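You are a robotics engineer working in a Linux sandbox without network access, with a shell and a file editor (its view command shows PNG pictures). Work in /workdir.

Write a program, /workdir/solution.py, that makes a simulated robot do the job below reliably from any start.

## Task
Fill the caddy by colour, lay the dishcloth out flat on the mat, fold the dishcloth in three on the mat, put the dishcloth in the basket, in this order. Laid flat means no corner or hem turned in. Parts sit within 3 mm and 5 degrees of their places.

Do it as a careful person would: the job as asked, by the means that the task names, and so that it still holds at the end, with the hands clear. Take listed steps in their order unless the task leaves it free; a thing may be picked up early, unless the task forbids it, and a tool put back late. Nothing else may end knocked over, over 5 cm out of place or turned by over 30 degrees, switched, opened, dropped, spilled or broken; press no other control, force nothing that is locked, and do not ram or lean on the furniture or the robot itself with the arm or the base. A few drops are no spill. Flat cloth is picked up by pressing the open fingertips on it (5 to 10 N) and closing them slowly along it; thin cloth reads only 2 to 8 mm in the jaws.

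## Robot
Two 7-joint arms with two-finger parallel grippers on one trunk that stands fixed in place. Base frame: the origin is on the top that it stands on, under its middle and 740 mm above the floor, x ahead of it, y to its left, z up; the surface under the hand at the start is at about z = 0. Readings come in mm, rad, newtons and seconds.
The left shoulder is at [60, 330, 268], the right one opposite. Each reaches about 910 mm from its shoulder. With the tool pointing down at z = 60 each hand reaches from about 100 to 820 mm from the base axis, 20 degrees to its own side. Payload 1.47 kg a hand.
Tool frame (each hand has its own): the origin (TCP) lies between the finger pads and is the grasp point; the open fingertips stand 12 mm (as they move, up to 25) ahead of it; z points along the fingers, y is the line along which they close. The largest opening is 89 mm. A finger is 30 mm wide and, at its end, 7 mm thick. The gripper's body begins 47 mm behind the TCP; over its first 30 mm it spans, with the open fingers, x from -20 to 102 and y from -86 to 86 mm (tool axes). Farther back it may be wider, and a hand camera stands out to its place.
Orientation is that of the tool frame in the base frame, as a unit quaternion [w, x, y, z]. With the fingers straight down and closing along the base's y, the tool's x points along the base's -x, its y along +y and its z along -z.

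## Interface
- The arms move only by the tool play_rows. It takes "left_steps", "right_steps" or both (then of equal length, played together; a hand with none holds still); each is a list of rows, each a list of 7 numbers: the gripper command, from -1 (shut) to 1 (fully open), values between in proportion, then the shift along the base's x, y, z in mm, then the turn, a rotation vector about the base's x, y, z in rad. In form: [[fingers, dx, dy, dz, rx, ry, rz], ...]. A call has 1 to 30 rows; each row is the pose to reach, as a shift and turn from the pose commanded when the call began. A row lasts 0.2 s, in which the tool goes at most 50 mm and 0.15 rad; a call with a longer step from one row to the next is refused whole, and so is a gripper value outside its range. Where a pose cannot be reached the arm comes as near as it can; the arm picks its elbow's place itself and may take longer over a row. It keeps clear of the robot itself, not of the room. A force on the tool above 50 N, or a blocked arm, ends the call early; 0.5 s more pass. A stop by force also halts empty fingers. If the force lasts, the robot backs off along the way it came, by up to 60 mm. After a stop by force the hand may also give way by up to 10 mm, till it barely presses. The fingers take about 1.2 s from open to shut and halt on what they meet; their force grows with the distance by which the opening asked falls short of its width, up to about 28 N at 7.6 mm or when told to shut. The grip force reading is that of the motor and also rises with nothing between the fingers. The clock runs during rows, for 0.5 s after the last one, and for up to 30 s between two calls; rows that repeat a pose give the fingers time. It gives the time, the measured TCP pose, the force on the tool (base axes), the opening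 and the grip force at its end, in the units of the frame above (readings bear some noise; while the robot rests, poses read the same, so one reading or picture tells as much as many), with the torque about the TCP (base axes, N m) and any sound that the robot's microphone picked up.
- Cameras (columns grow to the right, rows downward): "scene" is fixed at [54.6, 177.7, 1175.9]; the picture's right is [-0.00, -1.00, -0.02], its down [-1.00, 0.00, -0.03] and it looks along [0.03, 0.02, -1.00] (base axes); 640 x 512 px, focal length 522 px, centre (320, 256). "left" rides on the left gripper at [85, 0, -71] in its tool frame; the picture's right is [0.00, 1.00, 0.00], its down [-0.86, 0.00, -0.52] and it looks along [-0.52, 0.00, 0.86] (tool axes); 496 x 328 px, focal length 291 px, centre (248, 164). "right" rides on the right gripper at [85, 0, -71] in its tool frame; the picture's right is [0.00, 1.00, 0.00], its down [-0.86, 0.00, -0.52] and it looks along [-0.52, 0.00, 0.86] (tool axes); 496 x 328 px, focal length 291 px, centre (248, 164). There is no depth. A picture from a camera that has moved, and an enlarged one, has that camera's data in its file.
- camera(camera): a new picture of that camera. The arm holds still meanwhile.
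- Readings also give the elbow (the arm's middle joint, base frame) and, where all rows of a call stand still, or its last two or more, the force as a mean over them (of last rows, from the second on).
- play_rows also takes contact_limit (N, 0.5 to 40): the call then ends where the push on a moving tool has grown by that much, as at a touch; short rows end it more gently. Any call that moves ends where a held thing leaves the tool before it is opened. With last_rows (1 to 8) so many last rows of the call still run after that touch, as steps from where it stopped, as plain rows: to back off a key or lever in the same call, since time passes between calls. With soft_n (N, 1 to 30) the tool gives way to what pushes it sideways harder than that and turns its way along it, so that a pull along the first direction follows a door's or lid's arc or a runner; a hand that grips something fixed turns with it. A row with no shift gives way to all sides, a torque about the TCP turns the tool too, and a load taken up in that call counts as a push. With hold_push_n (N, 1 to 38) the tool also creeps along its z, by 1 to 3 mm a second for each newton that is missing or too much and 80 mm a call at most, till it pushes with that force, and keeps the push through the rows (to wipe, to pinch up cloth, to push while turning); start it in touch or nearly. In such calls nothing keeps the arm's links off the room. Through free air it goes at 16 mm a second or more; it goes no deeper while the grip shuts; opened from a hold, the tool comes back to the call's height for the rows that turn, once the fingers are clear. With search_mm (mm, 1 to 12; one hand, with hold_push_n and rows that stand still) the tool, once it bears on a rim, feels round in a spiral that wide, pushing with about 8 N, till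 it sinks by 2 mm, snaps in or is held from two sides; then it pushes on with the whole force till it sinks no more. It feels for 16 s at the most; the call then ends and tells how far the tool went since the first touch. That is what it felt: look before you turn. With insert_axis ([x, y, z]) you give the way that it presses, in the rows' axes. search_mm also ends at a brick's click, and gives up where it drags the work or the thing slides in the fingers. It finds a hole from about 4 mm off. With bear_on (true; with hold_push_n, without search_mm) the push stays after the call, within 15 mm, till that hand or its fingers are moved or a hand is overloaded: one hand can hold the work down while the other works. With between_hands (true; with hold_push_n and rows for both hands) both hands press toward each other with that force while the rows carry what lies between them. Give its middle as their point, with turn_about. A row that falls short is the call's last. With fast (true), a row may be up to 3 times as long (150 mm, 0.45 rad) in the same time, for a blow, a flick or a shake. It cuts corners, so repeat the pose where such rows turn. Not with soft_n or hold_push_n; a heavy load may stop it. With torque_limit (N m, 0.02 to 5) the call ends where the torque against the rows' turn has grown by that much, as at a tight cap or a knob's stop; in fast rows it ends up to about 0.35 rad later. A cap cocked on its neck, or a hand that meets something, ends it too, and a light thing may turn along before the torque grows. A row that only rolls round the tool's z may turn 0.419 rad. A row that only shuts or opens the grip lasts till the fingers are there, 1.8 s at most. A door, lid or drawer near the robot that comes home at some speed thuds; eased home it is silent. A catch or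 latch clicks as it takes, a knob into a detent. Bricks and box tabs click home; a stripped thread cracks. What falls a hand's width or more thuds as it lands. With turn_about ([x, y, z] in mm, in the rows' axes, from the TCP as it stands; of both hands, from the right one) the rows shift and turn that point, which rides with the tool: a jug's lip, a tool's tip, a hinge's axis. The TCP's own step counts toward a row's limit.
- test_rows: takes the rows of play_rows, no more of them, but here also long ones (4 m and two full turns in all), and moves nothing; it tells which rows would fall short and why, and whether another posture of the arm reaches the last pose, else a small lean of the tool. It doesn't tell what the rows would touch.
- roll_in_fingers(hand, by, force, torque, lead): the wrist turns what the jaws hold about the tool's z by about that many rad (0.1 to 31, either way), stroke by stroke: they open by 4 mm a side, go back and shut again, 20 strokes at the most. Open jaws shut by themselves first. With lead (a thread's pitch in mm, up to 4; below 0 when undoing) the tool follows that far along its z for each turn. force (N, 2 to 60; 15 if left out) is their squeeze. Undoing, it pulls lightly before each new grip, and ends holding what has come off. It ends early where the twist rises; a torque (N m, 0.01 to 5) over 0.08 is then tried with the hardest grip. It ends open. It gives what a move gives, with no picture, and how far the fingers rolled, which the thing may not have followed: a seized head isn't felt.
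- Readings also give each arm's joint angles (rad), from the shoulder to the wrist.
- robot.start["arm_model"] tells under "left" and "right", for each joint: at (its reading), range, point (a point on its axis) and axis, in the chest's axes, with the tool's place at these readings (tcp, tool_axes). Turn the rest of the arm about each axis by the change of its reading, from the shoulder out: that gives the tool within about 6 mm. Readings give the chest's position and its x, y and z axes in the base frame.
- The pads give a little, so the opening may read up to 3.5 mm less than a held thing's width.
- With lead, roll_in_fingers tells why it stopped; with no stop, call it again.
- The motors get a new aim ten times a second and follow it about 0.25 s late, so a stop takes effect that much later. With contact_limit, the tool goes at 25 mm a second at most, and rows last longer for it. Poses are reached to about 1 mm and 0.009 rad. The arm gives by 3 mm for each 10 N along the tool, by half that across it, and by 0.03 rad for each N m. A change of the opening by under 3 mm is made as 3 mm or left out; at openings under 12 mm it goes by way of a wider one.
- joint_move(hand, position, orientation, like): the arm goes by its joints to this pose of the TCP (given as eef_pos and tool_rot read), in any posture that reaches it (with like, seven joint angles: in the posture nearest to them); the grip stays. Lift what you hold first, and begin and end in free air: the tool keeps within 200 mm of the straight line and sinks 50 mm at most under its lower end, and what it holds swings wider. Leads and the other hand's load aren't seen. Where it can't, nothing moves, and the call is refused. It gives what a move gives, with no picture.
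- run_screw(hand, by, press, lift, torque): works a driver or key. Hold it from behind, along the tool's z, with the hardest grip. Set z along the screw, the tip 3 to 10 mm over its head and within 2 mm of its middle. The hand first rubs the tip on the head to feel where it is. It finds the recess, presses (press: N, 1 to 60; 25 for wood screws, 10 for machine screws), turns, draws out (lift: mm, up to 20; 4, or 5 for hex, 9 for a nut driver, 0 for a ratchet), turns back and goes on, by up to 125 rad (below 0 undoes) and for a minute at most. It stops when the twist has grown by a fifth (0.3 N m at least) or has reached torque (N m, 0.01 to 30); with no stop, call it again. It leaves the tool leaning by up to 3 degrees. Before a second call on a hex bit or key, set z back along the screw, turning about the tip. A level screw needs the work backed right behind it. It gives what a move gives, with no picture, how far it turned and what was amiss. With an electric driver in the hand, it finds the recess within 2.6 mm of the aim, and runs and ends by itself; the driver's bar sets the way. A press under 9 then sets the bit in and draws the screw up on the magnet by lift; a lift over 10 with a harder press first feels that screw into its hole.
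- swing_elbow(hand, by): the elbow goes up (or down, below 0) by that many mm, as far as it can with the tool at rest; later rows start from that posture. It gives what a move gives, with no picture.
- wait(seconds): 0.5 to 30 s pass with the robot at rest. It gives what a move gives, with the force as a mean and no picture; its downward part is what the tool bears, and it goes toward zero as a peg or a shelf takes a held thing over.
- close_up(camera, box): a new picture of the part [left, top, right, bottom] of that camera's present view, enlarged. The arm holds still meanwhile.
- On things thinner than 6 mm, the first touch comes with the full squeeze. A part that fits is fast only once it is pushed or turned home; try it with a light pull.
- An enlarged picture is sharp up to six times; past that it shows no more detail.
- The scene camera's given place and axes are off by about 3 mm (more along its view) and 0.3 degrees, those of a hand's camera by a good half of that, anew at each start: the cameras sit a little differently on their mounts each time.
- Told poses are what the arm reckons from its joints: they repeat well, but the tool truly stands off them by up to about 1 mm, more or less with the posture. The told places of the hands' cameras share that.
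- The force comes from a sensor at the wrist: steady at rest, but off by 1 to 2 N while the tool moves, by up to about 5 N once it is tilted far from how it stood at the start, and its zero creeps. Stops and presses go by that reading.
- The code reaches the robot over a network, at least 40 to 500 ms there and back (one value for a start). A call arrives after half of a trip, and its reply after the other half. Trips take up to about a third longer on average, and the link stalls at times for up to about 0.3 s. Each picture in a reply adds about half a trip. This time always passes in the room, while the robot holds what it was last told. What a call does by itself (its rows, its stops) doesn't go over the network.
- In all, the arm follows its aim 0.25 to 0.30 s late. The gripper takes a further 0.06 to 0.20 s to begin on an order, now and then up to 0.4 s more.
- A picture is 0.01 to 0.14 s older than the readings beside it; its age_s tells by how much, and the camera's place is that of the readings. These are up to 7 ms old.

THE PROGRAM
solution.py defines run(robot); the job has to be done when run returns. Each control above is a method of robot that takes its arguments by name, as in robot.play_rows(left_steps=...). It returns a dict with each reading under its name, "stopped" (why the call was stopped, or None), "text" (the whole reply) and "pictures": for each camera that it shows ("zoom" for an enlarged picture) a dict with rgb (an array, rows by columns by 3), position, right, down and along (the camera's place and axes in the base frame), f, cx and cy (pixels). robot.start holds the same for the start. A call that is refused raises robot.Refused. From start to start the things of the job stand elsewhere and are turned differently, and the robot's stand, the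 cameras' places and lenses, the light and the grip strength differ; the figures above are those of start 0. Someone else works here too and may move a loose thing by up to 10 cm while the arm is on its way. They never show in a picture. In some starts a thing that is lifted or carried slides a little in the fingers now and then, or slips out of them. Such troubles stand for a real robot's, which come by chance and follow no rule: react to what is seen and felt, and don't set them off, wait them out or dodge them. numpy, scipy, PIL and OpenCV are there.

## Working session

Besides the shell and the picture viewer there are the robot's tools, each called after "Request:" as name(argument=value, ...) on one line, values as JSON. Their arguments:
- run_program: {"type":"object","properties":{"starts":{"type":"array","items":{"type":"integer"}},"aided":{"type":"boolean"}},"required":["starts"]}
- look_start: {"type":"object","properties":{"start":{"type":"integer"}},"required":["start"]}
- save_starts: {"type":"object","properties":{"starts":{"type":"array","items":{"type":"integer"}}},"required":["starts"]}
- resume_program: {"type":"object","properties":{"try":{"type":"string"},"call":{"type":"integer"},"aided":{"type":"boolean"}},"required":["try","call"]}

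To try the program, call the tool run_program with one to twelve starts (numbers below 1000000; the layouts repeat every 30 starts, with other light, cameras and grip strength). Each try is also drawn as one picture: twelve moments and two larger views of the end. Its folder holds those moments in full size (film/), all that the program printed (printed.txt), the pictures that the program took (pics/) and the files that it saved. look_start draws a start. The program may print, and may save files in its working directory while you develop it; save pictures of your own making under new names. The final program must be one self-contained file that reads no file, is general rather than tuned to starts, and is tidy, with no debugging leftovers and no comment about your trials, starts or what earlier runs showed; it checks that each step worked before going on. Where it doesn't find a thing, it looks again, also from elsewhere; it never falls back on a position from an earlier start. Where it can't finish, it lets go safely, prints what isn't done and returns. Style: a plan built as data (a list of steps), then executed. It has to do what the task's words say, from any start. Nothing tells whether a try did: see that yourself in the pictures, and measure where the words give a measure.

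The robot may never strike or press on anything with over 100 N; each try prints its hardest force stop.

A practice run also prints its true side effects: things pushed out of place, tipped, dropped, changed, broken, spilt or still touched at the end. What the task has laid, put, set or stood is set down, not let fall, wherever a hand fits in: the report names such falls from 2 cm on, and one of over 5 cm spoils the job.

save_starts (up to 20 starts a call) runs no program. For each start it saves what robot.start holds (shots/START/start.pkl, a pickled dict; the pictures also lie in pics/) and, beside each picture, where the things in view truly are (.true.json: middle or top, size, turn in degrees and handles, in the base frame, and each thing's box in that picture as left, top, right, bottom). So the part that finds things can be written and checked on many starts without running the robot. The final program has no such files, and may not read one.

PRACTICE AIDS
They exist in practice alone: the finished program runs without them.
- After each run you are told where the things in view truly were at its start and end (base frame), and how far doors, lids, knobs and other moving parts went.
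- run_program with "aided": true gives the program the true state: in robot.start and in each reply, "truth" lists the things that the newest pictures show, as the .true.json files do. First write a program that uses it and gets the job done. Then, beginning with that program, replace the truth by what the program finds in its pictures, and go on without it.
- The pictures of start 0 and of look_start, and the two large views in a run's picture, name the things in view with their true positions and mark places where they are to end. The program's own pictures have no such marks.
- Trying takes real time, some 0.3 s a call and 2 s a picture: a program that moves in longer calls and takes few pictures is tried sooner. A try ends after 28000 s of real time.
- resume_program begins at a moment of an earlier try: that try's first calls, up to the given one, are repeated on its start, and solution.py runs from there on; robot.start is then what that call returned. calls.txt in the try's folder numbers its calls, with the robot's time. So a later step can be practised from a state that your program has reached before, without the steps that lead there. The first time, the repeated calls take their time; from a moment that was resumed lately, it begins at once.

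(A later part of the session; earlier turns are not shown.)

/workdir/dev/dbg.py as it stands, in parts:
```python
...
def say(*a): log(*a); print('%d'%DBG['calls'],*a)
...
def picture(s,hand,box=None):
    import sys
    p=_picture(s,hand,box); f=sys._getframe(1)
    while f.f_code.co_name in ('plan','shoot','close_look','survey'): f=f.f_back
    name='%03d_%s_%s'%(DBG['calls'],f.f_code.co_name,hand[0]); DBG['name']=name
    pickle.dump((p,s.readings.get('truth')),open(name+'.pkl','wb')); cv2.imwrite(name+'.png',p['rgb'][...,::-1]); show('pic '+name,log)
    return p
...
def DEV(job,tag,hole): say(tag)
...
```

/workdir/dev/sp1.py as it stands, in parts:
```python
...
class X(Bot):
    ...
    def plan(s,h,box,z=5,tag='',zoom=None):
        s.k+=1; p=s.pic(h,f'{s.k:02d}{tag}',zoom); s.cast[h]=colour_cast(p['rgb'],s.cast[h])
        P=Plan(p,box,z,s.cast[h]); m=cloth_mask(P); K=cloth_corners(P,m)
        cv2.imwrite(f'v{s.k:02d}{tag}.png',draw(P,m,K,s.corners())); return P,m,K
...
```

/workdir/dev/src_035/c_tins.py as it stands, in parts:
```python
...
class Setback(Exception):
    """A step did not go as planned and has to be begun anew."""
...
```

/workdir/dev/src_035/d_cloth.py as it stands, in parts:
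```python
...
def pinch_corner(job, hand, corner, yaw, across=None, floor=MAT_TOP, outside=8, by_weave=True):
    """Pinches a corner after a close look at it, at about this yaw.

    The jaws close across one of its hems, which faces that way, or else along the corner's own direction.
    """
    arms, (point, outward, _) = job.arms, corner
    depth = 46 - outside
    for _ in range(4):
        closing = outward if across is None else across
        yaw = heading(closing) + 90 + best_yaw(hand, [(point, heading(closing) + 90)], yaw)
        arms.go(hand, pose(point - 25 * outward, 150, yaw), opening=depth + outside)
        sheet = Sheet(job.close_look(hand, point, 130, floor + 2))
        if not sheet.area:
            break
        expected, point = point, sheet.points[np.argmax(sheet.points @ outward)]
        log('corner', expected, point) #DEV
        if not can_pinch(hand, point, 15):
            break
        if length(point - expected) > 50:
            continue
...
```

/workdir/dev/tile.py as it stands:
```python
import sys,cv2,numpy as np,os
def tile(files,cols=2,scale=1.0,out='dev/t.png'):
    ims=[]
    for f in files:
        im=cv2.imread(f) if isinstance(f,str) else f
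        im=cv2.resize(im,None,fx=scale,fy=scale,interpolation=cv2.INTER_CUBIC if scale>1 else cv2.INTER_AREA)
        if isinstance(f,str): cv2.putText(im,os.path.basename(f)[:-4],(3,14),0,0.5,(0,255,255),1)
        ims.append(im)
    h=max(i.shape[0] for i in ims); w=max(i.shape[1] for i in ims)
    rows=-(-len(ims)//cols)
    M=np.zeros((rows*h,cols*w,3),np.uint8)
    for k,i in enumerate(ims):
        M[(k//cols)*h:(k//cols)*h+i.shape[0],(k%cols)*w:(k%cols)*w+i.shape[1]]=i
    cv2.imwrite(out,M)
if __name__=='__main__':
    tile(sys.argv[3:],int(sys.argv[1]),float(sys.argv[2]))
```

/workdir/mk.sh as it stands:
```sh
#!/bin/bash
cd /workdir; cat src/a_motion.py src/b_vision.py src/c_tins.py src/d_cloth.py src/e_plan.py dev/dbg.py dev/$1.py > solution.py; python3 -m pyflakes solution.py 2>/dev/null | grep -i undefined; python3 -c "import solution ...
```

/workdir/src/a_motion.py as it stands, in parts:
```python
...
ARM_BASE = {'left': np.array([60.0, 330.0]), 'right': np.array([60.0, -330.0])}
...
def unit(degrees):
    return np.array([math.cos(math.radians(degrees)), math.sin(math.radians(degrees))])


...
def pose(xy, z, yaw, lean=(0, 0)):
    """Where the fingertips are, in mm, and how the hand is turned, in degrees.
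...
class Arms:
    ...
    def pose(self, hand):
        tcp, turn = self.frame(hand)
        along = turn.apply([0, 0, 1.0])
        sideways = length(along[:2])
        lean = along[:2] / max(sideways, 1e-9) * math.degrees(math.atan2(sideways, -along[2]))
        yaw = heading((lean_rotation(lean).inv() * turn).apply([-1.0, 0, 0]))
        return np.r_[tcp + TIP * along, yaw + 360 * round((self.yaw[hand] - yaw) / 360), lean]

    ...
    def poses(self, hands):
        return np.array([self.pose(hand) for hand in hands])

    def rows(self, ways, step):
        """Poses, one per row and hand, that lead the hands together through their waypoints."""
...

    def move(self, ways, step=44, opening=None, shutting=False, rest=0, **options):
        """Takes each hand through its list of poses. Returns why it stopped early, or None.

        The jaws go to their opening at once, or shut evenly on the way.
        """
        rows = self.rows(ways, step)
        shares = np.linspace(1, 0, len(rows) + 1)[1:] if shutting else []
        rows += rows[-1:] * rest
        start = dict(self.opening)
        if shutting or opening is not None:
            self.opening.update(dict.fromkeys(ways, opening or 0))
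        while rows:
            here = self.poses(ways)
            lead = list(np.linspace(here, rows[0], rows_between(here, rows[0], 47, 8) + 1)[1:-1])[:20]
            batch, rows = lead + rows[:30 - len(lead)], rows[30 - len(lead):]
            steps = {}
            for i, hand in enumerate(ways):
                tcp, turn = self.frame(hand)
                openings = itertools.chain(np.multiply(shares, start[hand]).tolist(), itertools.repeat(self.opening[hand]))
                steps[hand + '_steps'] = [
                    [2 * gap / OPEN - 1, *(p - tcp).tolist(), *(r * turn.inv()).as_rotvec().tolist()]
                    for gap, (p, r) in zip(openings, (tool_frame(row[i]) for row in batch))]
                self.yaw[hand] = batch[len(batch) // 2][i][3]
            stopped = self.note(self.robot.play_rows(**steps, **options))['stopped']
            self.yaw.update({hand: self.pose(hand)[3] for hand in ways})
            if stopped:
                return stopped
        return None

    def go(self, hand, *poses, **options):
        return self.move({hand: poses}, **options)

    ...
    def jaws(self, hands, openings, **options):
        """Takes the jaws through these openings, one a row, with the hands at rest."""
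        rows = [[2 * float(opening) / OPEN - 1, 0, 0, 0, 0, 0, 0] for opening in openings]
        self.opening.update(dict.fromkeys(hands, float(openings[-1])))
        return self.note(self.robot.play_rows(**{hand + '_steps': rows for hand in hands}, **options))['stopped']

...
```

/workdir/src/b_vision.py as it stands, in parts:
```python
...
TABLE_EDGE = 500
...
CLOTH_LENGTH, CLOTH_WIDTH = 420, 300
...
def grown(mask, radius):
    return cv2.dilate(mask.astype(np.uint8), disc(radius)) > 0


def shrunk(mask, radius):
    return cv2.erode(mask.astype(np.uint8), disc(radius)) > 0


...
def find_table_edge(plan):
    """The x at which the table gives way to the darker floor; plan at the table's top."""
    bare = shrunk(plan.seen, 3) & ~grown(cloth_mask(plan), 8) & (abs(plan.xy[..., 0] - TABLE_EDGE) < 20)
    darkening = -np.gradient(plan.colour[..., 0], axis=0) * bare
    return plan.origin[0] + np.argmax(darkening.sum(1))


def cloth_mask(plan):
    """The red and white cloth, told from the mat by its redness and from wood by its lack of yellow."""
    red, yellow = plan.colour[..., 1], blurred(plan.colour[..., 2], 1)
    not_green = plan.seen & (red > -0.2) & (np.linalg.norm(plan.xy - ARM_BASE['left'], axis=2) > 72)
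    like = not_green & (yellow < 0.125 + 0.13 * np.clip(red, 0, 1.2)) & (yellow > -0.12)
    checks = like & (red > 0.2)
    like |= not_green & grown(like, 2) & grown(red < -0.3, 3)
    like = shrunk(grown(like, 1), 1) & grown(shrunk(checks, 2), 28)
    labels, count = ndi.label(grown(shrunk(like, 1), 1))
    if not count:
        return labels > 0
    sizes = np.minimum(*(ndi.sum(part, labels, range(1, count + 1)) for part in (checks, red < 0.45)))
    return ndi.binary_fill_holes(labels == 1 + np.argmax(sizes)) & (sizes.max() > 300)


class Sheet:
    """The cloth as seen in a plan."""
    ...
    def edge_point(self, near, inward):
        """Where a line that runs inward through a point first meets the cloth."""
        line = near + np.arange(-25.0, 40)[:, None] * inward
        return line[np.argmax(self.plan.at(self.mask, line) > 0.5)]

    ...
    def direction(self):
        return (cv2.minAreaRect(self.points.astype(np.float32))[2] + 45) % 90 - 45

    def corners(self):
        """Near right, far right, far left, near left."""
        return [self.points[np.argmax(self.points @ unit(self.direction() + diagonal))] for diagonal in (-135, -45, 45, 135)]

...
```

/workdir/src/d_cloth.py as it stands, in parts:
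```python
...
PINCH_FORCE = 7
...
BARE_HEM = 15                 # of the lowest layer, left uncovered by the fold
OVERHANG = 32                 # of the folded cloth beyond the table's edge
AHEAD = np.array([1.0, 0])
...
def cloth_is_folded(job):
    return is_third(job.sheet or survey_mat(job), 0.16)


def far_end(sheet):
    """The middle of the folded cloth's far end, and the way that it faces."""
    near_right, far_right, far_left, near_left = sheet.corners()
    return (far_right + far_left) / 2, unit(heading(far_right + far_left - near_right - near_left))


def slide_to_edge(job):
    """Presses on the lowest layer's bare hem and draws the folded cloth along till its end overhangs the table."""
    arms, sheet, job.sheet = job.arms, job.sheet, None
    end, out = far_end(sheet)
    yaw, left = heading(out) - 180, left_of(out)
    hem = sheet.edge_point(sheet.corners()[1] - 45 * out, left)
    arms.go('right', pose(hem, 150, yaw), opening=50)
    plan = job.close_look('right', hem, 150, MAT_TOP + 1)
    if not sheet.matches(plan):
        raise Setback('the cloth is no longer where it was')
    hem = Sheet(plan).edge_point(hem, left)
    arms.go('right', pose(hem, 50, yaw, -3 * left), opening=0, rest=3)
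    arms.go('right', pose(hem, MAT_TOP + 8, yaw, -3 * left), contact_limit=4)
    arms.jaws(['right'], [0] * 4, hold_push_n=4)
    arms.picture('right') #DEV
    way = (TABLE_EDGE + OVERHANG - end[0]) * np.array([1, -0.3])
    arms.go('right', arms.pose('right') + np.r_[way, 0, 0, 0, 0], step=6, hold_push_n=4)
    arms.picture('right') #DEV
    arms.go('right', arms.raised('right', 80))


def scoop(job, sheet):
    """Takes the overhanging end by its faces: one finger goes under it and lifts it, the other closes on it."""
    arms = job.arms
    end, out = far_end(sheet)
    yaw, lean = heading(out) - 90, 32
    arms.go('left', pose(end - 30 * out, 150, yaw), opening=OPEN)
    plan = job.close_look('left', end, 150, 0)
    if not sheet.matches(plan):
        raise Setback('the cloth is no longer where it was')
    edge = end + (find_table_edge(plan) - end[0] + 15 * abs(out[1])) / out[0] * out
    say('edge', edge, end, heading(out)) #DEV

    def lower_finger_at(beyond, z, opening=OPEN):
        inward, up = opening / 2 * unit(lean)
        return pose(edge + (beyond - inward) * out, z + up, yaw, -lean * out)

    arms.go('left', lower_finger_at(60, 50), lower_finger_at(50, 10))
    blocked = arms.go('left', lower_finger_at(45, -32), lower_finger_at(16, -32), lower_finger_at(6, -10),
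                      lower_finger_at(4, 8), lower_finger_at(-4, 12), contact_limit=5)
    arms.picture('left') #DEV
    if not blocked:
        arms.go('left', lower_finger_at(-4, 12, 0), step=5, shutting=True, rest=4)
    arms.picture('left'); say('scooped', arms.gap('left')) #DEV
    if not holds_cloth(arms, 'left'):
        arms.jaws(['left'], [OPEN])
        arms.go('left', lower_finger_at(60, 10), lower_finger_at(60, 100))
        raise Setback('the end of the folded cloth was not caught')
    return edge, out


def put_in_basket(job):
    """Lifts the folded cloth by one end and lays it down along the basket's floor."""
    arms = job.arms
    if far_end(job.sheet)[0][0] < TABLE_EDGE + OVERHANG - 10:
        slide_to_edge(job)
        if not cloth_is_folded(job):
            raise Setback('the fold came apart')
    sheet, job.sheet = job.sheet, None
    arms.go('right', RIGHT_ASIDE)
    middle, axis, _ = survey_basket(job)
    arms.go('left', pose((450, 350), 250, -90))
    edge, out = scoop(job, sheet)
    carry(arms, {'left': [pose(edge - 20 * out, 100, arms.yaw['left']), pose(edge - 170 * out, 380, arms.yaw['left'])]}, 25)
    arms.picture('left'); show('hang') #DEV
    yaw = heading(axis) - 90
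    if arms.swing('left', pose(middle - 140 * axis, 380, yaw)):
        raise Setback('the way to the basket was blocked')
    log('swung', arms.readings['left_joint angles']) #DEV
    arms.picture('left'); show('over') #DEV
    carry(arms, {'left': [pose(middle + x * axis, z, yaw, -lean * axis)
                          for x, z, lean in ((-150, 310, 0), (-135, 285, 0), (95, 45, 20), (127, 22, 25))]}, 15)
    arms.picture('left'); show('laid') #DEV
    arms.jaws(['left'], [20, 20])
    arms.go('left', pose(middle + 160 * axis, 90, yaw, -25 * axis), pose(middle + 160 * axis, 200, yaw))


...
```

```bash
cd /workdir; awk '$1>=20' runs/037_start2/log.txt | cut -c1-170; python3 dev/tile.py 3 1.0 runs/037_start2/0[2-4]*.png
```

```text
 20 161.3 pic 020_survey_mat_r [[461, 147, 4], [458, 7, 4], [169, -18, 8], [175, 128, 34]] [140 290 148 288] open 0.37 top 34.0
 20 161.3 ([301, 305, 305, 139, 148, 153, 695], 0.35) [[461, 147, 4], [458, 7, 4], [169, -18, 8], [175, 128, 34]] [140 290 148 288] open 0.37 top 34.0
 20 161.3 folded True
 21 165.4 move right [ 413.     3.4  149.7 -175.1   -0.     0.5] F [-0.3  0.3 -0.4] gap 50.0 q 0.65 0.11 0.11 2.08 -0.01 0.95 0.67
 22 165.4 pic 022_slide_to_edge_r [[461, 147, 4], [458, 7, 4], [169, -18, 8], [175, 128, 34]] [140 290 148 288] open 0.37 top 34.0
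 23 167.9 move right [ 411.5    2.3   50.3 -175.     0.2   -3. ] F [-0.1  0.3 -0.3] gap 0.0 q 0.68 0.29 0.10 2.14 -0.10 0.75 0.76
 24 170.3 move right [ 412.     1.6   10.7 -175.     0.3   -3.1] F [-0.3  0.3 -0.1] gap 0.0 q 0.68 0.38 0.09 2.15 -0.13 0.65 0.78
 25 171.9 jaws right [ 412.4    2.1    4.4 -174.8    0.2   -3. ] F [-0.2  0.2  0.5] gap 0.0 {'hold_push_n': 4}
 26 171.9 pic 026_slide_to_edge_r [[461, 147, 4], [459, 7, 4], [169, -18, 8], [175, 128, 34]] [140 291 148 288] open 0.37 top 34.0
 27 177.2 move right [ 488.   -21.8    1.2 -174.7    0.3   -3.3] F [-0.4  0.2  0. ] gap 0.0 q 0.58 0.51 0.06 1.97 -0.12 0.69 0.64
 28 177.2 pic 028_slide_to_edge_r [[463, 146, 4], [470, 7, 4], [179, -22, 7], [179, 124, 34]] [139 292 148 286] open 0.38 top 34.0
 29 179.1 move right [ 486.4  -21.3   80.8 -174.7    0.4   -3.3] F [-0.4  0.5 -0.9] gap 0.0 q 0.58 0.36 0.08 1.94 -0.10 0.88 0.62
 30 180.1 move left [ 380.1  560.4  219.9 -139.9   -0.1    0.1] F [ 0.  -0.2  0. ] gap 29.6 q 0.52 -0.51 -0.98 2.24 -0.45 1.24 0.46
 31 183.5 move right [320.3 157.1 413.5 -90.   -0.2  30.8] F [-0.3  0.2 -0.4] gap 88.4 q 0.62 -0.12 0.31 1.76 0.40 1.09 -0.75
 32 183.5 pic 032_survey_mat_r [[463, 146, 4], [470, 7, 4], [179, -22, 7], [179, 124, 34]] [139 292 148 286] open 0.38 top 34.0
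 32 183.5 ([302, 304, 307, 142, 147, 153, 722], 0.35) [[463, 146, 4], [470, 7, 4], [179, -22, 7], [179, 124, 34]] [139 292 148 286] open 0.38 top 34.0
 33 187.8 move right [ 400.5 -481.   350.2  -60.1    0.2    0.6] F [-0.5  0.2 -0.4] gap 88.4 q 0.35 -0.43 -0.59 1.96 -0.23 1.55 -2.29
 34 192.9 move left [252.7 590.1 394.2  -0.2 -31.1   0.4] F [ 1.2  0.6 -1.2] gap 88.8 q 0.02 -0.16 -0.58 1.66 -0.41 2.07 2.49
 35 192.9 pic 035_survey_basket_l [[463, 146, 4], [470, 7, 4], [179, -22, 7], [179, 124, 34]] [139 292 148 286] open 0.38 top 34.0
 36 197.5 move left [449.8 350.1 249.4 -89.9  -0.1  -0.1] F [ 0.1 -0.1  0. ] gap 88.8 q 0.49 -0.33 -0.48 2.20 -0.16 1.24 1.66
 37 200.5 move left [432.7  74.5 151.  -84.2  -0.2   0.1] F [ 0.1 -0.1 -0.1] gap 88.8 q 0.69 0.01 -0.09 2.19 0.00 0.95 2.27
 38 200.5 pic 038_scoop_l [[463, 146, 4], [470, 7, 4], [179, -22, 7], [179, 124, 34]] [139 292 148 286] open 0.38 top 34.0
 38 200.5 edge [501.5  80.6] [462.   76.5] 5.865971141726531
 39 203.8 move left [513.3  79.8  33.2 -84.2 -31.8  -3.5] F [ 0.6 -0.1 -1.1] gap 88.8 q 0.48 0.82 -0.15 1.36 0.35 1.50 1.90
 40 209.5 move left [460.3  76.5  35.9 -84.1 -31.7  -3.1] F [ 0.7  0.4 -1.3] gap 88.8 q 0.54 0.65 -0.15 1.64 0.35 1.38 1.92
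 41 209.5 pic 041_scoop_l [[463, 146, 4], [470, 7, 4], [179, -22, 7], [179, 124, 34]] [139 292 148 286] open 0.38 top 34.0
 42 213.9 move left [497.8  80.4  11.8 -84.1 -31.7  -3.3] F [ 0.7  0.1 -0.9] gap 0.0 q 0.50 0.80 -0.15 1.46 0.35 1.42 1.89
 43 213.9 pic 043_scoop_l [[463, 146, 4], [470, 7, 4], [179, -22, 7], [179, 124, 34]] [139 292 148 286] open 0.38 top 34.0
 43 213.9 scooped 0.0
 44 216.6 jaws left [497.8  80.4  11.7 -84.1 -31.7  -3.3] F [ 0.8  0.5 -1. ] gap 88.4 
 45 218.2 move left [523.5  82.3 124.1 -84.1 -31.6  -3.4] F [ 1.   0.2 -1. ] gap 88.4 q 0.46 0.74 -0.15 1.22 0.33 1.70 1.95
 45 218.2 Traceback (most recent call last):
  File "solution.py", line 1222, in run
    try: f(robot)
         ~^^^^^^^
  File "solution.py", line 1249, in run
    survey_mat(job); say('flat',cloth_is_flat(job)); fold(job); say('folded',cloth_is_folded(job)); put_in_basket(job); say('in',cloth_is_in_basket(job))
                                                                                                    ~~~~~~~~~~~~~^^^^^
  File "solution.py", line 1085, in put_in_basket
    edge, out = scoop(job, sheet)
                ~~~~~^^^^^^^^^^^^
  File "solution.py", line 1070, in scoop
    raise Setback('the end of the folded cloth was not caught')
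<run_path>.Setback: the end of the folded cloth was not caught
```

View /workdir/dev/t.png

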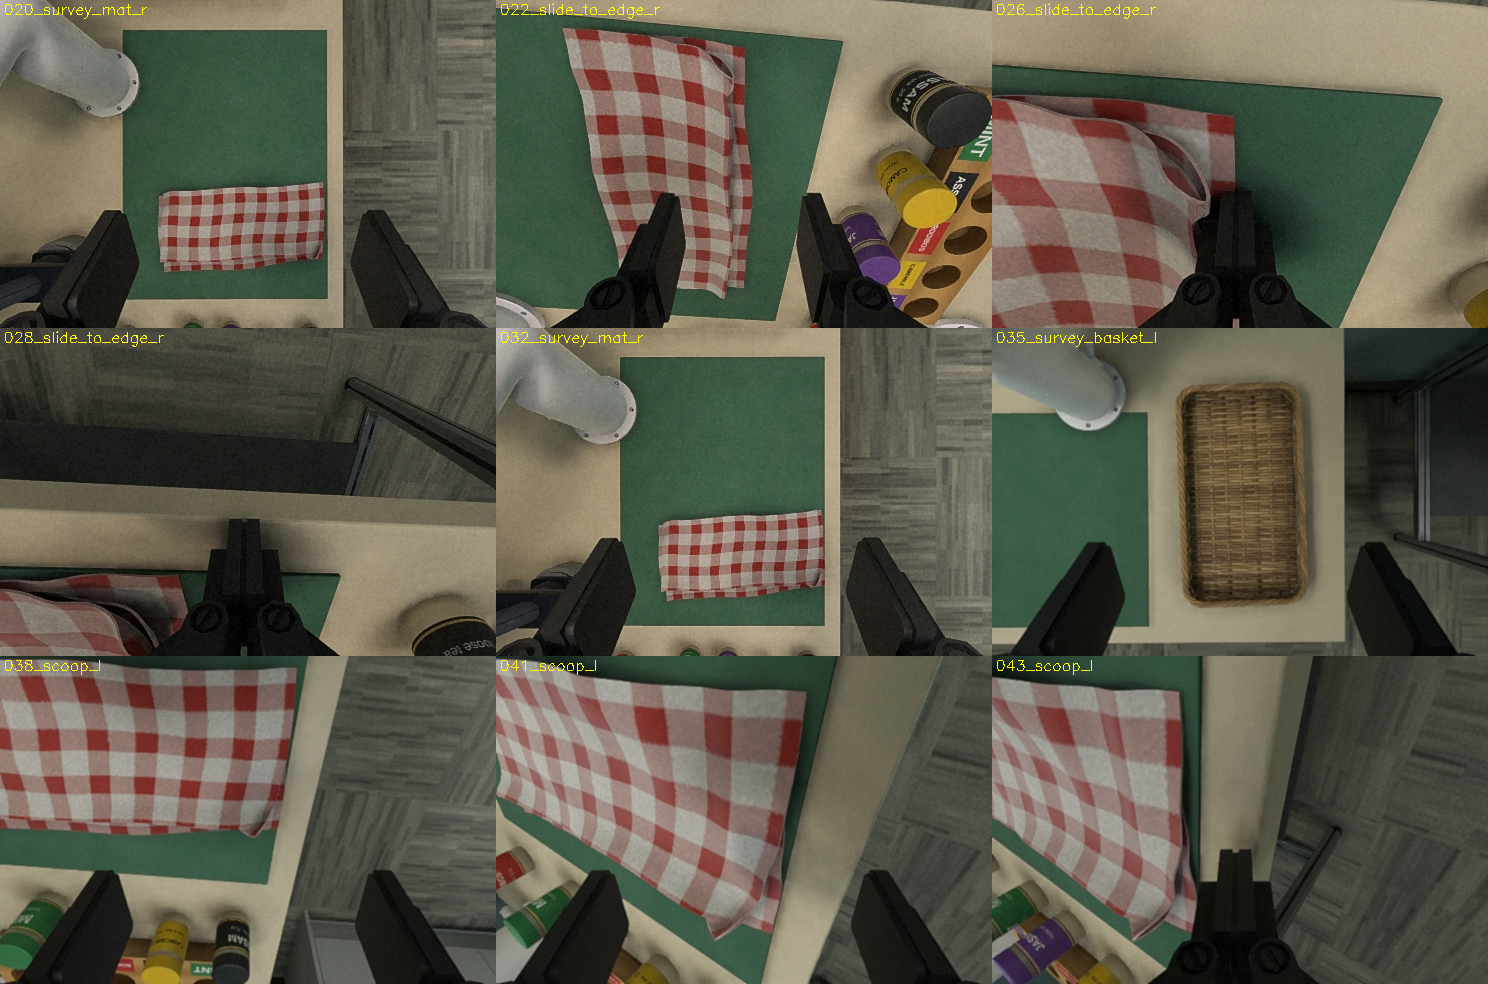

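```bash
cd /workdir; python3 - <<'E'
s=open('/workdir/src/a_motion.py').read()
s=s.replace("shutting=False, rest=0,","shutting=False, pause=0, rest=0,")
s=s.replace("        rows += rows[-1:] * rest\n","        rows = [self.poses(ways)] * pause + rows + rows[-1:] * rest\n")
open('/workdir/src/a_motion.py','w').write(s)
s=open('/workdir/src/d_cloth.py').read()
s=s.replace("hem = Sheet(plan).edge_point(hem, left)\n","hem = Sheet(plan).edge_point(hem, left) + 2 * left\n")
s=s.replace("arms.jaws(['right'], [0] * 4, hold_push_n=4)","arms.jaws(['right'], [0] * 4, hold_push_n=PINCH_FORCE)")
s=s.replace("np.array([1, -0.3])","np.array([1, -0.2])")
s=s.replace("step=6, hold_push_n=4)","step=6, pause=6, hold_push_n=PINCH_FORCE)")
s=s.replace('''        if not cloth_is_folded(job):
            raise Setback('the fold came apart')
''','''        if not cloth_is_folded(job) or far_end(job.sheet)[0][0] < TABLE_EDGE + OVERHANG - 10:
            raise Setback('the folded cloth did not follow to the edge')
''')
open('/workdir/src/d_cloth.py','w').write(s)
E
./mk.sh x6; head -3 runs/037_start2/calls.txt; tail -1 runs/037_start2/calls.txt
```

```text
1 3.5 s play_rows
2 5.6 s play_rows
3 5.8 s camera
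90 218.2 s play_rows
```

Request:
resume_program(try="030_start2", call=45, aided=true)

```text
start 2: the program ran to its end; ended at 182 s after 32 calls; force stops 0; side effects: none; picture: runs/038_start2/film.png
truly, at the start (base frame, mm): mint tin middle [222.0, -125.0, 36.0], turned 125.0 degrees; assam tin middle [437.0, -134.0, 36.0], turned 47.0 degrees; rooibos tin middle [99.0, -135.0, 36.0], turned 158.0 degrees; camomile tin middle [365.0, -145.0, 36.0], turned 90.0 degrees; jasmine tin middle [291.0, -129.0, 36.0], turned 105.0 degrees; dishcloth middle [264.0, 593.0, 23.0], its own corners [[139.0, 510.0, 9.0], [384.0, 547.0, 13.0], [388.0, 680.0, 9.0], [137.0, 658.0, 9.0]], 32% lying open; cloth basket top [237.0, 595.0, 8.0], turned 92.0 degrees; basket middle [237.0, 595.0, 21.0], turned 92.0 degrees; tea caddy middle [295.0, -225.0, 14.0], turned 90.0 degrees
truly, at the end (base frame, mm): mint tin middle [222.0, -125.0, 36.0], turned 125.0 degrees; assam tin middle [437.0, -134.0, 36.0], turned 47.0 degrees; rooibos tin middle [99.0, -135.0, 36.0], turned 158.0 degrees; camomile tin middle [365.0, -145.0, 36.0], turned 90.0 degrees; jasmine tin middle [291.0, -129.0, 36.0], turned 105.0 degrees; dishcloth middle [359.0, 46.0, 7.0], its own corners [[496.0, 145.0, 3.0], [510.0, -2.0, -3.0], [222.0, -43.0, 8.0], [215.0, 92.0, 17.0]], 36% lying open; mat top [280.0, 180.0, 3.0], turned 90.0 degrees; basket middle [237.0, 595.0, 21.0], turned 92.0 degrees
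5 ([287, 295, 301, 408, 413, 418, 604], 0.97) [[446, 402, 4], [454, -19, 4], [177, -35, 19], [158, 376, 15]] [421 278 411 289] open 1.0 top 19.0
5 flat True
20 ([300, 309, 311, 134, 142, 148, 632], 0.34) [[455, 150, 8], [449, 3, 4], [157, -10, 9], [167, 125, 16]] [147 292 136 289] open 0.36 top 35.0
20 folded True
32 ([294, 313, 332, 101, 141, 147, 797], 0.34) [[496, 145, 3], [510, -2, -3], [222, -43, 8], [215, 92, 17]] [148 291 135 286] open 0.36 top 33.0
EXC Setback('the folded cloth did not follow to the edge') [('run', 1222), ('run', 1249), ('put_in_basket', 1080)]
```

```bash
cd /workdir; awk '$1>=23 && $1<=29' runs/038_start2/log.txt | cut -c1-170; python3 dev/tile.py 3 1.0 runs/038_start2/0[2-4]*.png
```

```text
 23 164.8 move right [ 403.     1.9   50.3 -175.9    0.1   -2.7] F [-0.5  0.4 -0.2] gap 0.0 q 0.66 0.28 0.12 2.16 -0.10 0.74 0.79
 24 167.2 move right [ 404.8    1.9   11.3 -176.     0.3   -3.3] F [-0.2  0.4 -0.2] gap 0.0 q 0.67 0.37 0.11 2.17 -0.14 0.65 0.82
 25 168.8 jaws right [ 405.     2.1    3.9 -175.9    0.6   -3.1] F [-3.8 -1.9 10.3] gap 0.0 {'hold_push_n': 7}
 26 168.8 pic 026_slide_to_edge_r [[455, 150, 8], [450, 3, 4], [157, -10, 9], [167, 125, 16]] [147 293 136 289] open 0.36 top 35.0
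 27 175.5 move right [ 483.4  -11.6    3.8 -175.6   -0.    -3. ] F [-6.4  0.8  8.6] gap 0.0 q 0.58 0.51 0.08 1.96 -0.13 0.71 0.68
 28 175.5 pic 028_slide_to_edge_r [[496, 145, 2], [510, -2, -4], [222, -43, 8], [215, 92, 17]] [148 291 135 286] open 0.36 top 33.0
 29 177.2 move right [ 485.3  -15.7   80.  -175.9    0.5   -3.2] F [-0.2  0.1 -0.4] gap 0.0 q 0.57 0.36 0.09 1.93 -0.11 0.88 0.66
```

View /workdir/dev/t.png

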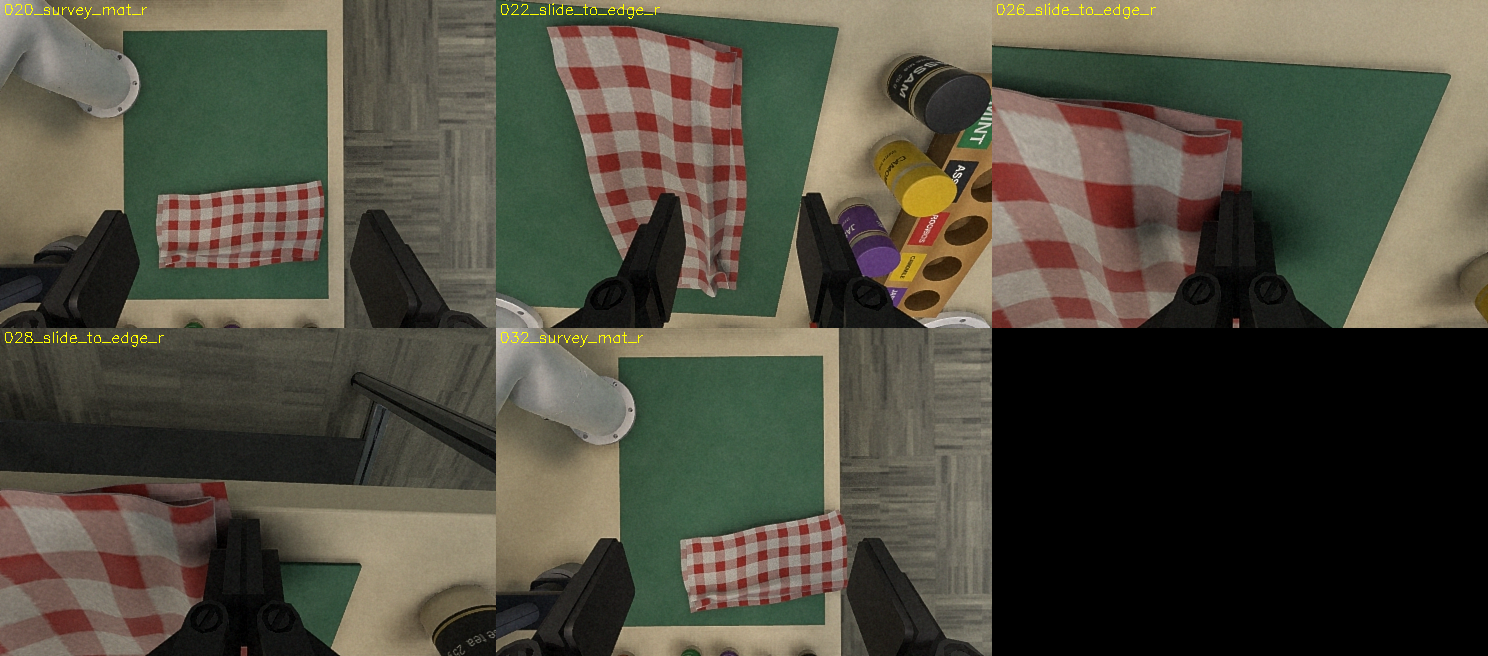

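```bash
cd /workdir; python3 - <<'E'
s=open('/workdir/src/d_cloth.py').read()
s=s.replace("""    hem = sheet.edge_point(sheet.corners()[1] - 45 * out, left)
""","""    stroke = min(1.3 * (TABLE_EDGE + OVERHANG - end[0]), 60)
    corner = sheet.corners()[1]
    hem = sheet.edge_point(corner - max(40, corner[0] + stroke + 5 - job.mat[1][0]) * out, left)
""")
s=s.replace("""    way = (TABLE_EDGE + OVERHANG - end[0]) * np.array([1, -0.2])
    arms.go('right', arms.pose('right') + np.r_[way, 0, 0, 0, 0],""","""    arms.go('right', arms.pose('right') + [stroke, -0.4 * stroke, 0, 0, 0, 0],""")
s=s.replace('''    if far_end(job.sheet)[0][0] < TABLE_EDGE + OVERHANG - 10:
        slide_to_edge(job)
        if not cloth_is_folded(job) or far_end(job.sheet)[0][0] < TABLE_EDGE + OVERHANG - 10:
            raise Setback('the folded cloth did not follow to the edge')
''','''    for _ in range(4):
        if far_end(job.sheet)[0][0] < TABLE_EDGE + OVERHANG - 9:
            slide_to_edge(job)
            say('third', cloth_is_folded(job), far_end(job.sheet)) #DEV
''')
open('/workdir/src/d_cloth.py','w').write(s)
E
./mk.sh x6
```

```text
(no output)
```

Request:
resume_program(try="030_start2", call=45, aided=true)

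```text
start 2: the program ran to its end; ended at 272 s after 74 calls; force stops 0; side effects: none; picture: runs/039_start2/film.png
truly, at the start (base frame, mm): mint tin middle [222.0, -125.0, 36.0], turned 125.0 degrees; assam tin middle [437.0, -134.0, 36.0], turned 47.0 degrees; rooibos tin middle [99.0, -135.0, 36.0], turned 158.0 degrees; camomile tin middle [365.0, -145.0, 36.0], turned 90.0 degrees; jasmine tin middle [291.0, -129.0, 36.0], turned 105.0 degrees; dishcloth middle [264.0, 593.0, 23.0], its own corners [[139.0, 510.0, 9.0], [384.0, 547.0, 13.0], [388.0, 680.0, 9.0], [137.0, 658.0, 9.0]], 32% lying open; cloth basket top [237.0, 595.0, 8.0], turned 92.0 degrees; basket middle [237.0, 595.0, 21.0], turned 92.0 degrees; tea caddy middle [295.0, -225.0, 14.0], turned 90.0 degrees
truly, at the end (base frame, mm): mint tin middle [222.0, -125.0, 36.0], turned 125.0 degrees; assam tin middle [437.0, -134.0, 36.0], turned 47.0 degrees; rooibos tin middle [99.0, -135.0, 36.0], turned 158.0 degrees; camomile tin middle [365.0, -145.0, 36.0], turned 90.0 degrees; jasmine tin middle [291.0, -129.0, 36.0], turned 105.0 degrees; dishcloth middle [413.0, 13.0, 0.0], its own corners [[511.0, 115.0, -43.0], [495.0, -19.0, -67.0], [289.0, -85.0, 8.0], [276.0, 43.0, 31.0]], 31% lying open; cloth basket top [237.0, 595.0, 8.0], turned 92.0 degrees; tea caddy middle [295.0, -225.0, 14.0], turned 90.0 degrees
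5 ([288, 296, 300, 407, 412, 418, 619], 0.97) [[446, 402, 4], [454, -19, 4], [177, -35, 19], [158, 376, 15]] [421 278 411 289] open 1.0 top 19.0
5 flat True
20 ([300, 302, 304, 137, 141, 150, 608], 0.34) [[455, 148, 4], [459, 7, 4], [168, -18, 9], [171, 115, 34]] [141 292 135 287] open 0.36 top 34.0
20 folded True
32 ([289, 304, 324, 120, 142, 146, 561], 0.34) [[496, 134, 1], [509, -9, -2], [221, -47, 9], [219, 82, 32]] [144 291 131 284] open 0.36 top 32.0
32 third False (array([513.,  45.]), array([1. , 0.1]))
44 ([273, 295, 325, 65, 141, 145, 713], 0.33) [[512, 129, -3], [515, -13, -24], [241, -59, 9], [236, 71, 31]] [144 280 132 284] open 0.35 top 31.0
44 third False (array([513.,  54.]), array([1. , 0.2]))
56 ([255, 280, 289, 87, 139, 146, 547], 0.31) [[516, 123, -19], [507, -18, -41], [258, -68, 9], [251, 61, 31]] [143 259 131 277] open 0.34 top 31.0
56 third False (array([506.5,  49. ]), array([1. , 0.2]))
68 ([228, 247, 260, 96, 139, 145, 603], 0.27) [[511, 115, -43], [495, -19, -67], [289, -85, 8], [276, 43, 31]] [137 229 131 257] open 0.31 top 31.0
68 third False (array([506. ,  36.5]), array([1. , 0.2]))
EXC Setback('the cloth is no longer where it was') [('run', 1250), ('put_in_basket', 1086), ('scoop', 1053)]
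```

```bash
cd /workdir; python3 - <<'E'
s=open('/workdir/src/b_vision.py').read()
s=s.replace("""    not_green = plan.seen & (red > -0.2) & (np.linalg.norm(plan.xy - ARM_BASE['left'], axis=2) > 72)
""","""    on_table = (plan.xy[..., 0] < TABLE_EDGE - 4) & (np.linalg.norm(plan.xy - ARM_BASE['left'], axis=2) > 72)
    not_green = plan.seen & on_table & (red > -0.2)
""")
s=s.replace("""    bare = shrunk(plan.seen, 3) & ~grown(cloth_mask(plan), 8) & (abs(plan.xy[..., 0] - TABLE_EDGE) < 20)""","""    bare = shrunk(plan.seen, 3) & ~grown(cloth_mask(plan), 25) & (abs(plan.xy[..., 0] - TABLE_EDGE) < 20)""")
open('/workdir/src/b_vision.py','w').write(s)
s=open('/workdir/src/d_cloth.py').read()
s=s.replace("OVERHANG = 32 ","OVERHANG = 18 ")
a=s.index("def far_end"); b=s.index("def slide_to_edge")
s=s[:a]+'''def far_end(sheet):
    """The middle of the folded cloth's far end, reckoned from the near one, and the way that it faces."""
    out = unit(sheet.direction())
    return sheet.edge_point(sheet.points.mean(0) - CLOTH_WIDTH / 2 * out, out) + (CLOTH_WIDTH + 1) * out, out


'''+s[b:]
s=s.replace("min(1.3 * (TABLE_EDGE + OVERHANG - end[0]), 60)","min(1.25 * (TABLE_EDGE + OVERHANG - end[0]), 70)")
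s=s.replace("OVERHANG - 9:","OVERHANG - 5:")
s=s.replace("""lower_finger_at(45, -32), lower_finger_at(16, -32), lower_finger_at(6, -10),
                      lower_finger_at(4, 8), lower_finger_at(-4, 12), contact_limit=5)
    arms.picture('left') #DEV
    if not blocked:
        arms.go('left', lower_finger_at(-4, 12, 0)""","""lower_finger_at(45, -32), lower_finger_at(3, -32), contact_limit=5)
    arms.picture('left') #DEV
    blocked = blocked or arms.go('left', lower_finger_at(3, 5), lower_finger_at(-14, 12), contact_limit=5)
    arms.picture('left') #DEV
    if not blocked:
        arms.go('left', lower_finger_at(-16, 12, 0)""")
open('/workdir/src/d_cloth.py','w').write(s)
E
./mk.sh x6
```

```text
(no output)
```

Request:
resume_program(try="030_start2", call=45, aided=true)

```text
start 2: the program ran to its end; ended at 302 s after 92 calls; force stops 0; side effects: none; picture: runs/040_start2/film.png
truly, at the start (base frame, mm): mint tin middle [222.0, -125.0, 36.0], turned 125.0 degrees; assam tin middle [437.0, -134.0, 36.0], turned 47.0 degrees; rooibos tin middle [99.0, -135.0, 36.0], turned 158.0 degrees; camomile tin middle [365.0, -145.0, 36.0], turned 90.0 degrees; jasmine tin middle [291.0, -129.0, 36.0], turned 105.0 degrees; dishcloth middle [264.0, 593.0, 23.0], its own corners [[139.0, 510.0, 9.0], [384.0, 547.0, 13.0], [388.0, 680.0, 9.0], [137.0, 658.0, 9.0]], 32% lying open; cloth basket top [237.0, 595.0, 8.0], turned 92.0 degrees; basket middle [237.0, 595.0, 21.0], turned 92.0 degrees; tea caddy middle [295.0, -225.0, 14.0], turned 90.0 degrees
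truly, at the end (base frame, mm): mint tin middle [222.0, -125.0, 36.0], turned 125.0 degrees; assam tin middle [437.0, -134.0, 36.0], turned 47.0 degrees; rooibos tin middle [99.0, -135.0, 36.0], turned 158.0 degrees; camomile tin middle [365.0, -145.0, 36.0], turned 90.0 degrees; jasmine tin middle [291.0, -129.0, 36.0], turned 105.0 degrees; dishcloth middle [206.0, 566.0, 22.0], its own corners [[358.0, 677.0, 9.0], [84.0, 570.0, 16.0], [300.0, 534.0, 21.0], [100.0, 635.0, 14.0]], 31% lying open; mat top [280.0, 180.0, 3.0], turned 90.0 degrees; cloth basket top [237.0, 595.0, 8.0], turned 92.0 degrees; basket middle [237.0, 595.0, 21.0], turned 92.0 degrees
5 ([287, 296, 300, 407, 413, 418, 622], 0.97) [[446, 402, 4], [454, -19, 4], [177, -35, 19], [158, 376, 15]] [421 278 411 289] open 1.0 top 19.0
5 flat True
20 ([300, 305, 306, 138, 147, 152, 769], 0.35) [[462, 146, 4], [460, 7, 4], [171, -18, 9], [176, 128, 36]] [139 290 149 288] open 0.38 top 36.0
20 folded True
32 ([275, 284, 287, 141, 145, 150, 720], 0.33) [[507, 131, 0], [517, -9, -10], [238, -61, 9], [227, 82, 36]] [141 284 146 287] open 0.37 top 36.0
32 third True (array([511.1,  57.9]), array([1. , 0.2]))
44 ([274, 283, 287, 142, 146, 151, 684], 0.33) [[507, 131, 0], [518, -8, -11], [240, -62, 9], [228, 81, 36]] [140 284 146 286] open 0.37 top 36.0
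44 third True (array([512.6,  57.1]), array([1. , 0.2]))
56 ([274, 283, 286, 141, 145, 151, 709], 0.33) [[507, 132, 0], [519, -7, -13], [240, -62, 9], [228, 81, 36]] [140 285 146 286] open 0.37 top 36.0
56 third True (array([512.7,  58.2]), array([1. , 0.2]))
68 ([272, 283, 287, 141, 145, 151, 716], 0.33) [[507, 132, 0], [519, -6, -13], [240, -62, 9], [228, 81, 36]] [139 285 146 286] open 0.37 top 36.0
68 third True (array([512.5,  58.5]), array([1. , 0.2]))
74 edge [501.6  56.5] [512.5  58.5] 9.989406585693361
81 scooped 2.1
83 hang [[351, 97, 381], [318, 39, 54], [249, -35, 16], [291, 91, 97]] [334 108 156 290] open 0.13 top 387.0
85 over [[114, 663, 370], [75, 567, 55], [293, 472, 7], [128, 638, 91]] [332 243 249 280] open 0.21 top 384.0
88 laid [[358, 677, 26], [84, 570, 16], [300, 535, 19], [100, 634, 13]] [294 219 223 262] open 0.31 top 55.0
92 B ([207, 281, 289, 99, 137, 153, 1179], 0.3) [[358, 677, 9], [84, 570, 16], [300, 534, 21], [100, 635, 14]] [294 219 224 261] open 0.31 top 55.0
92 in True
```

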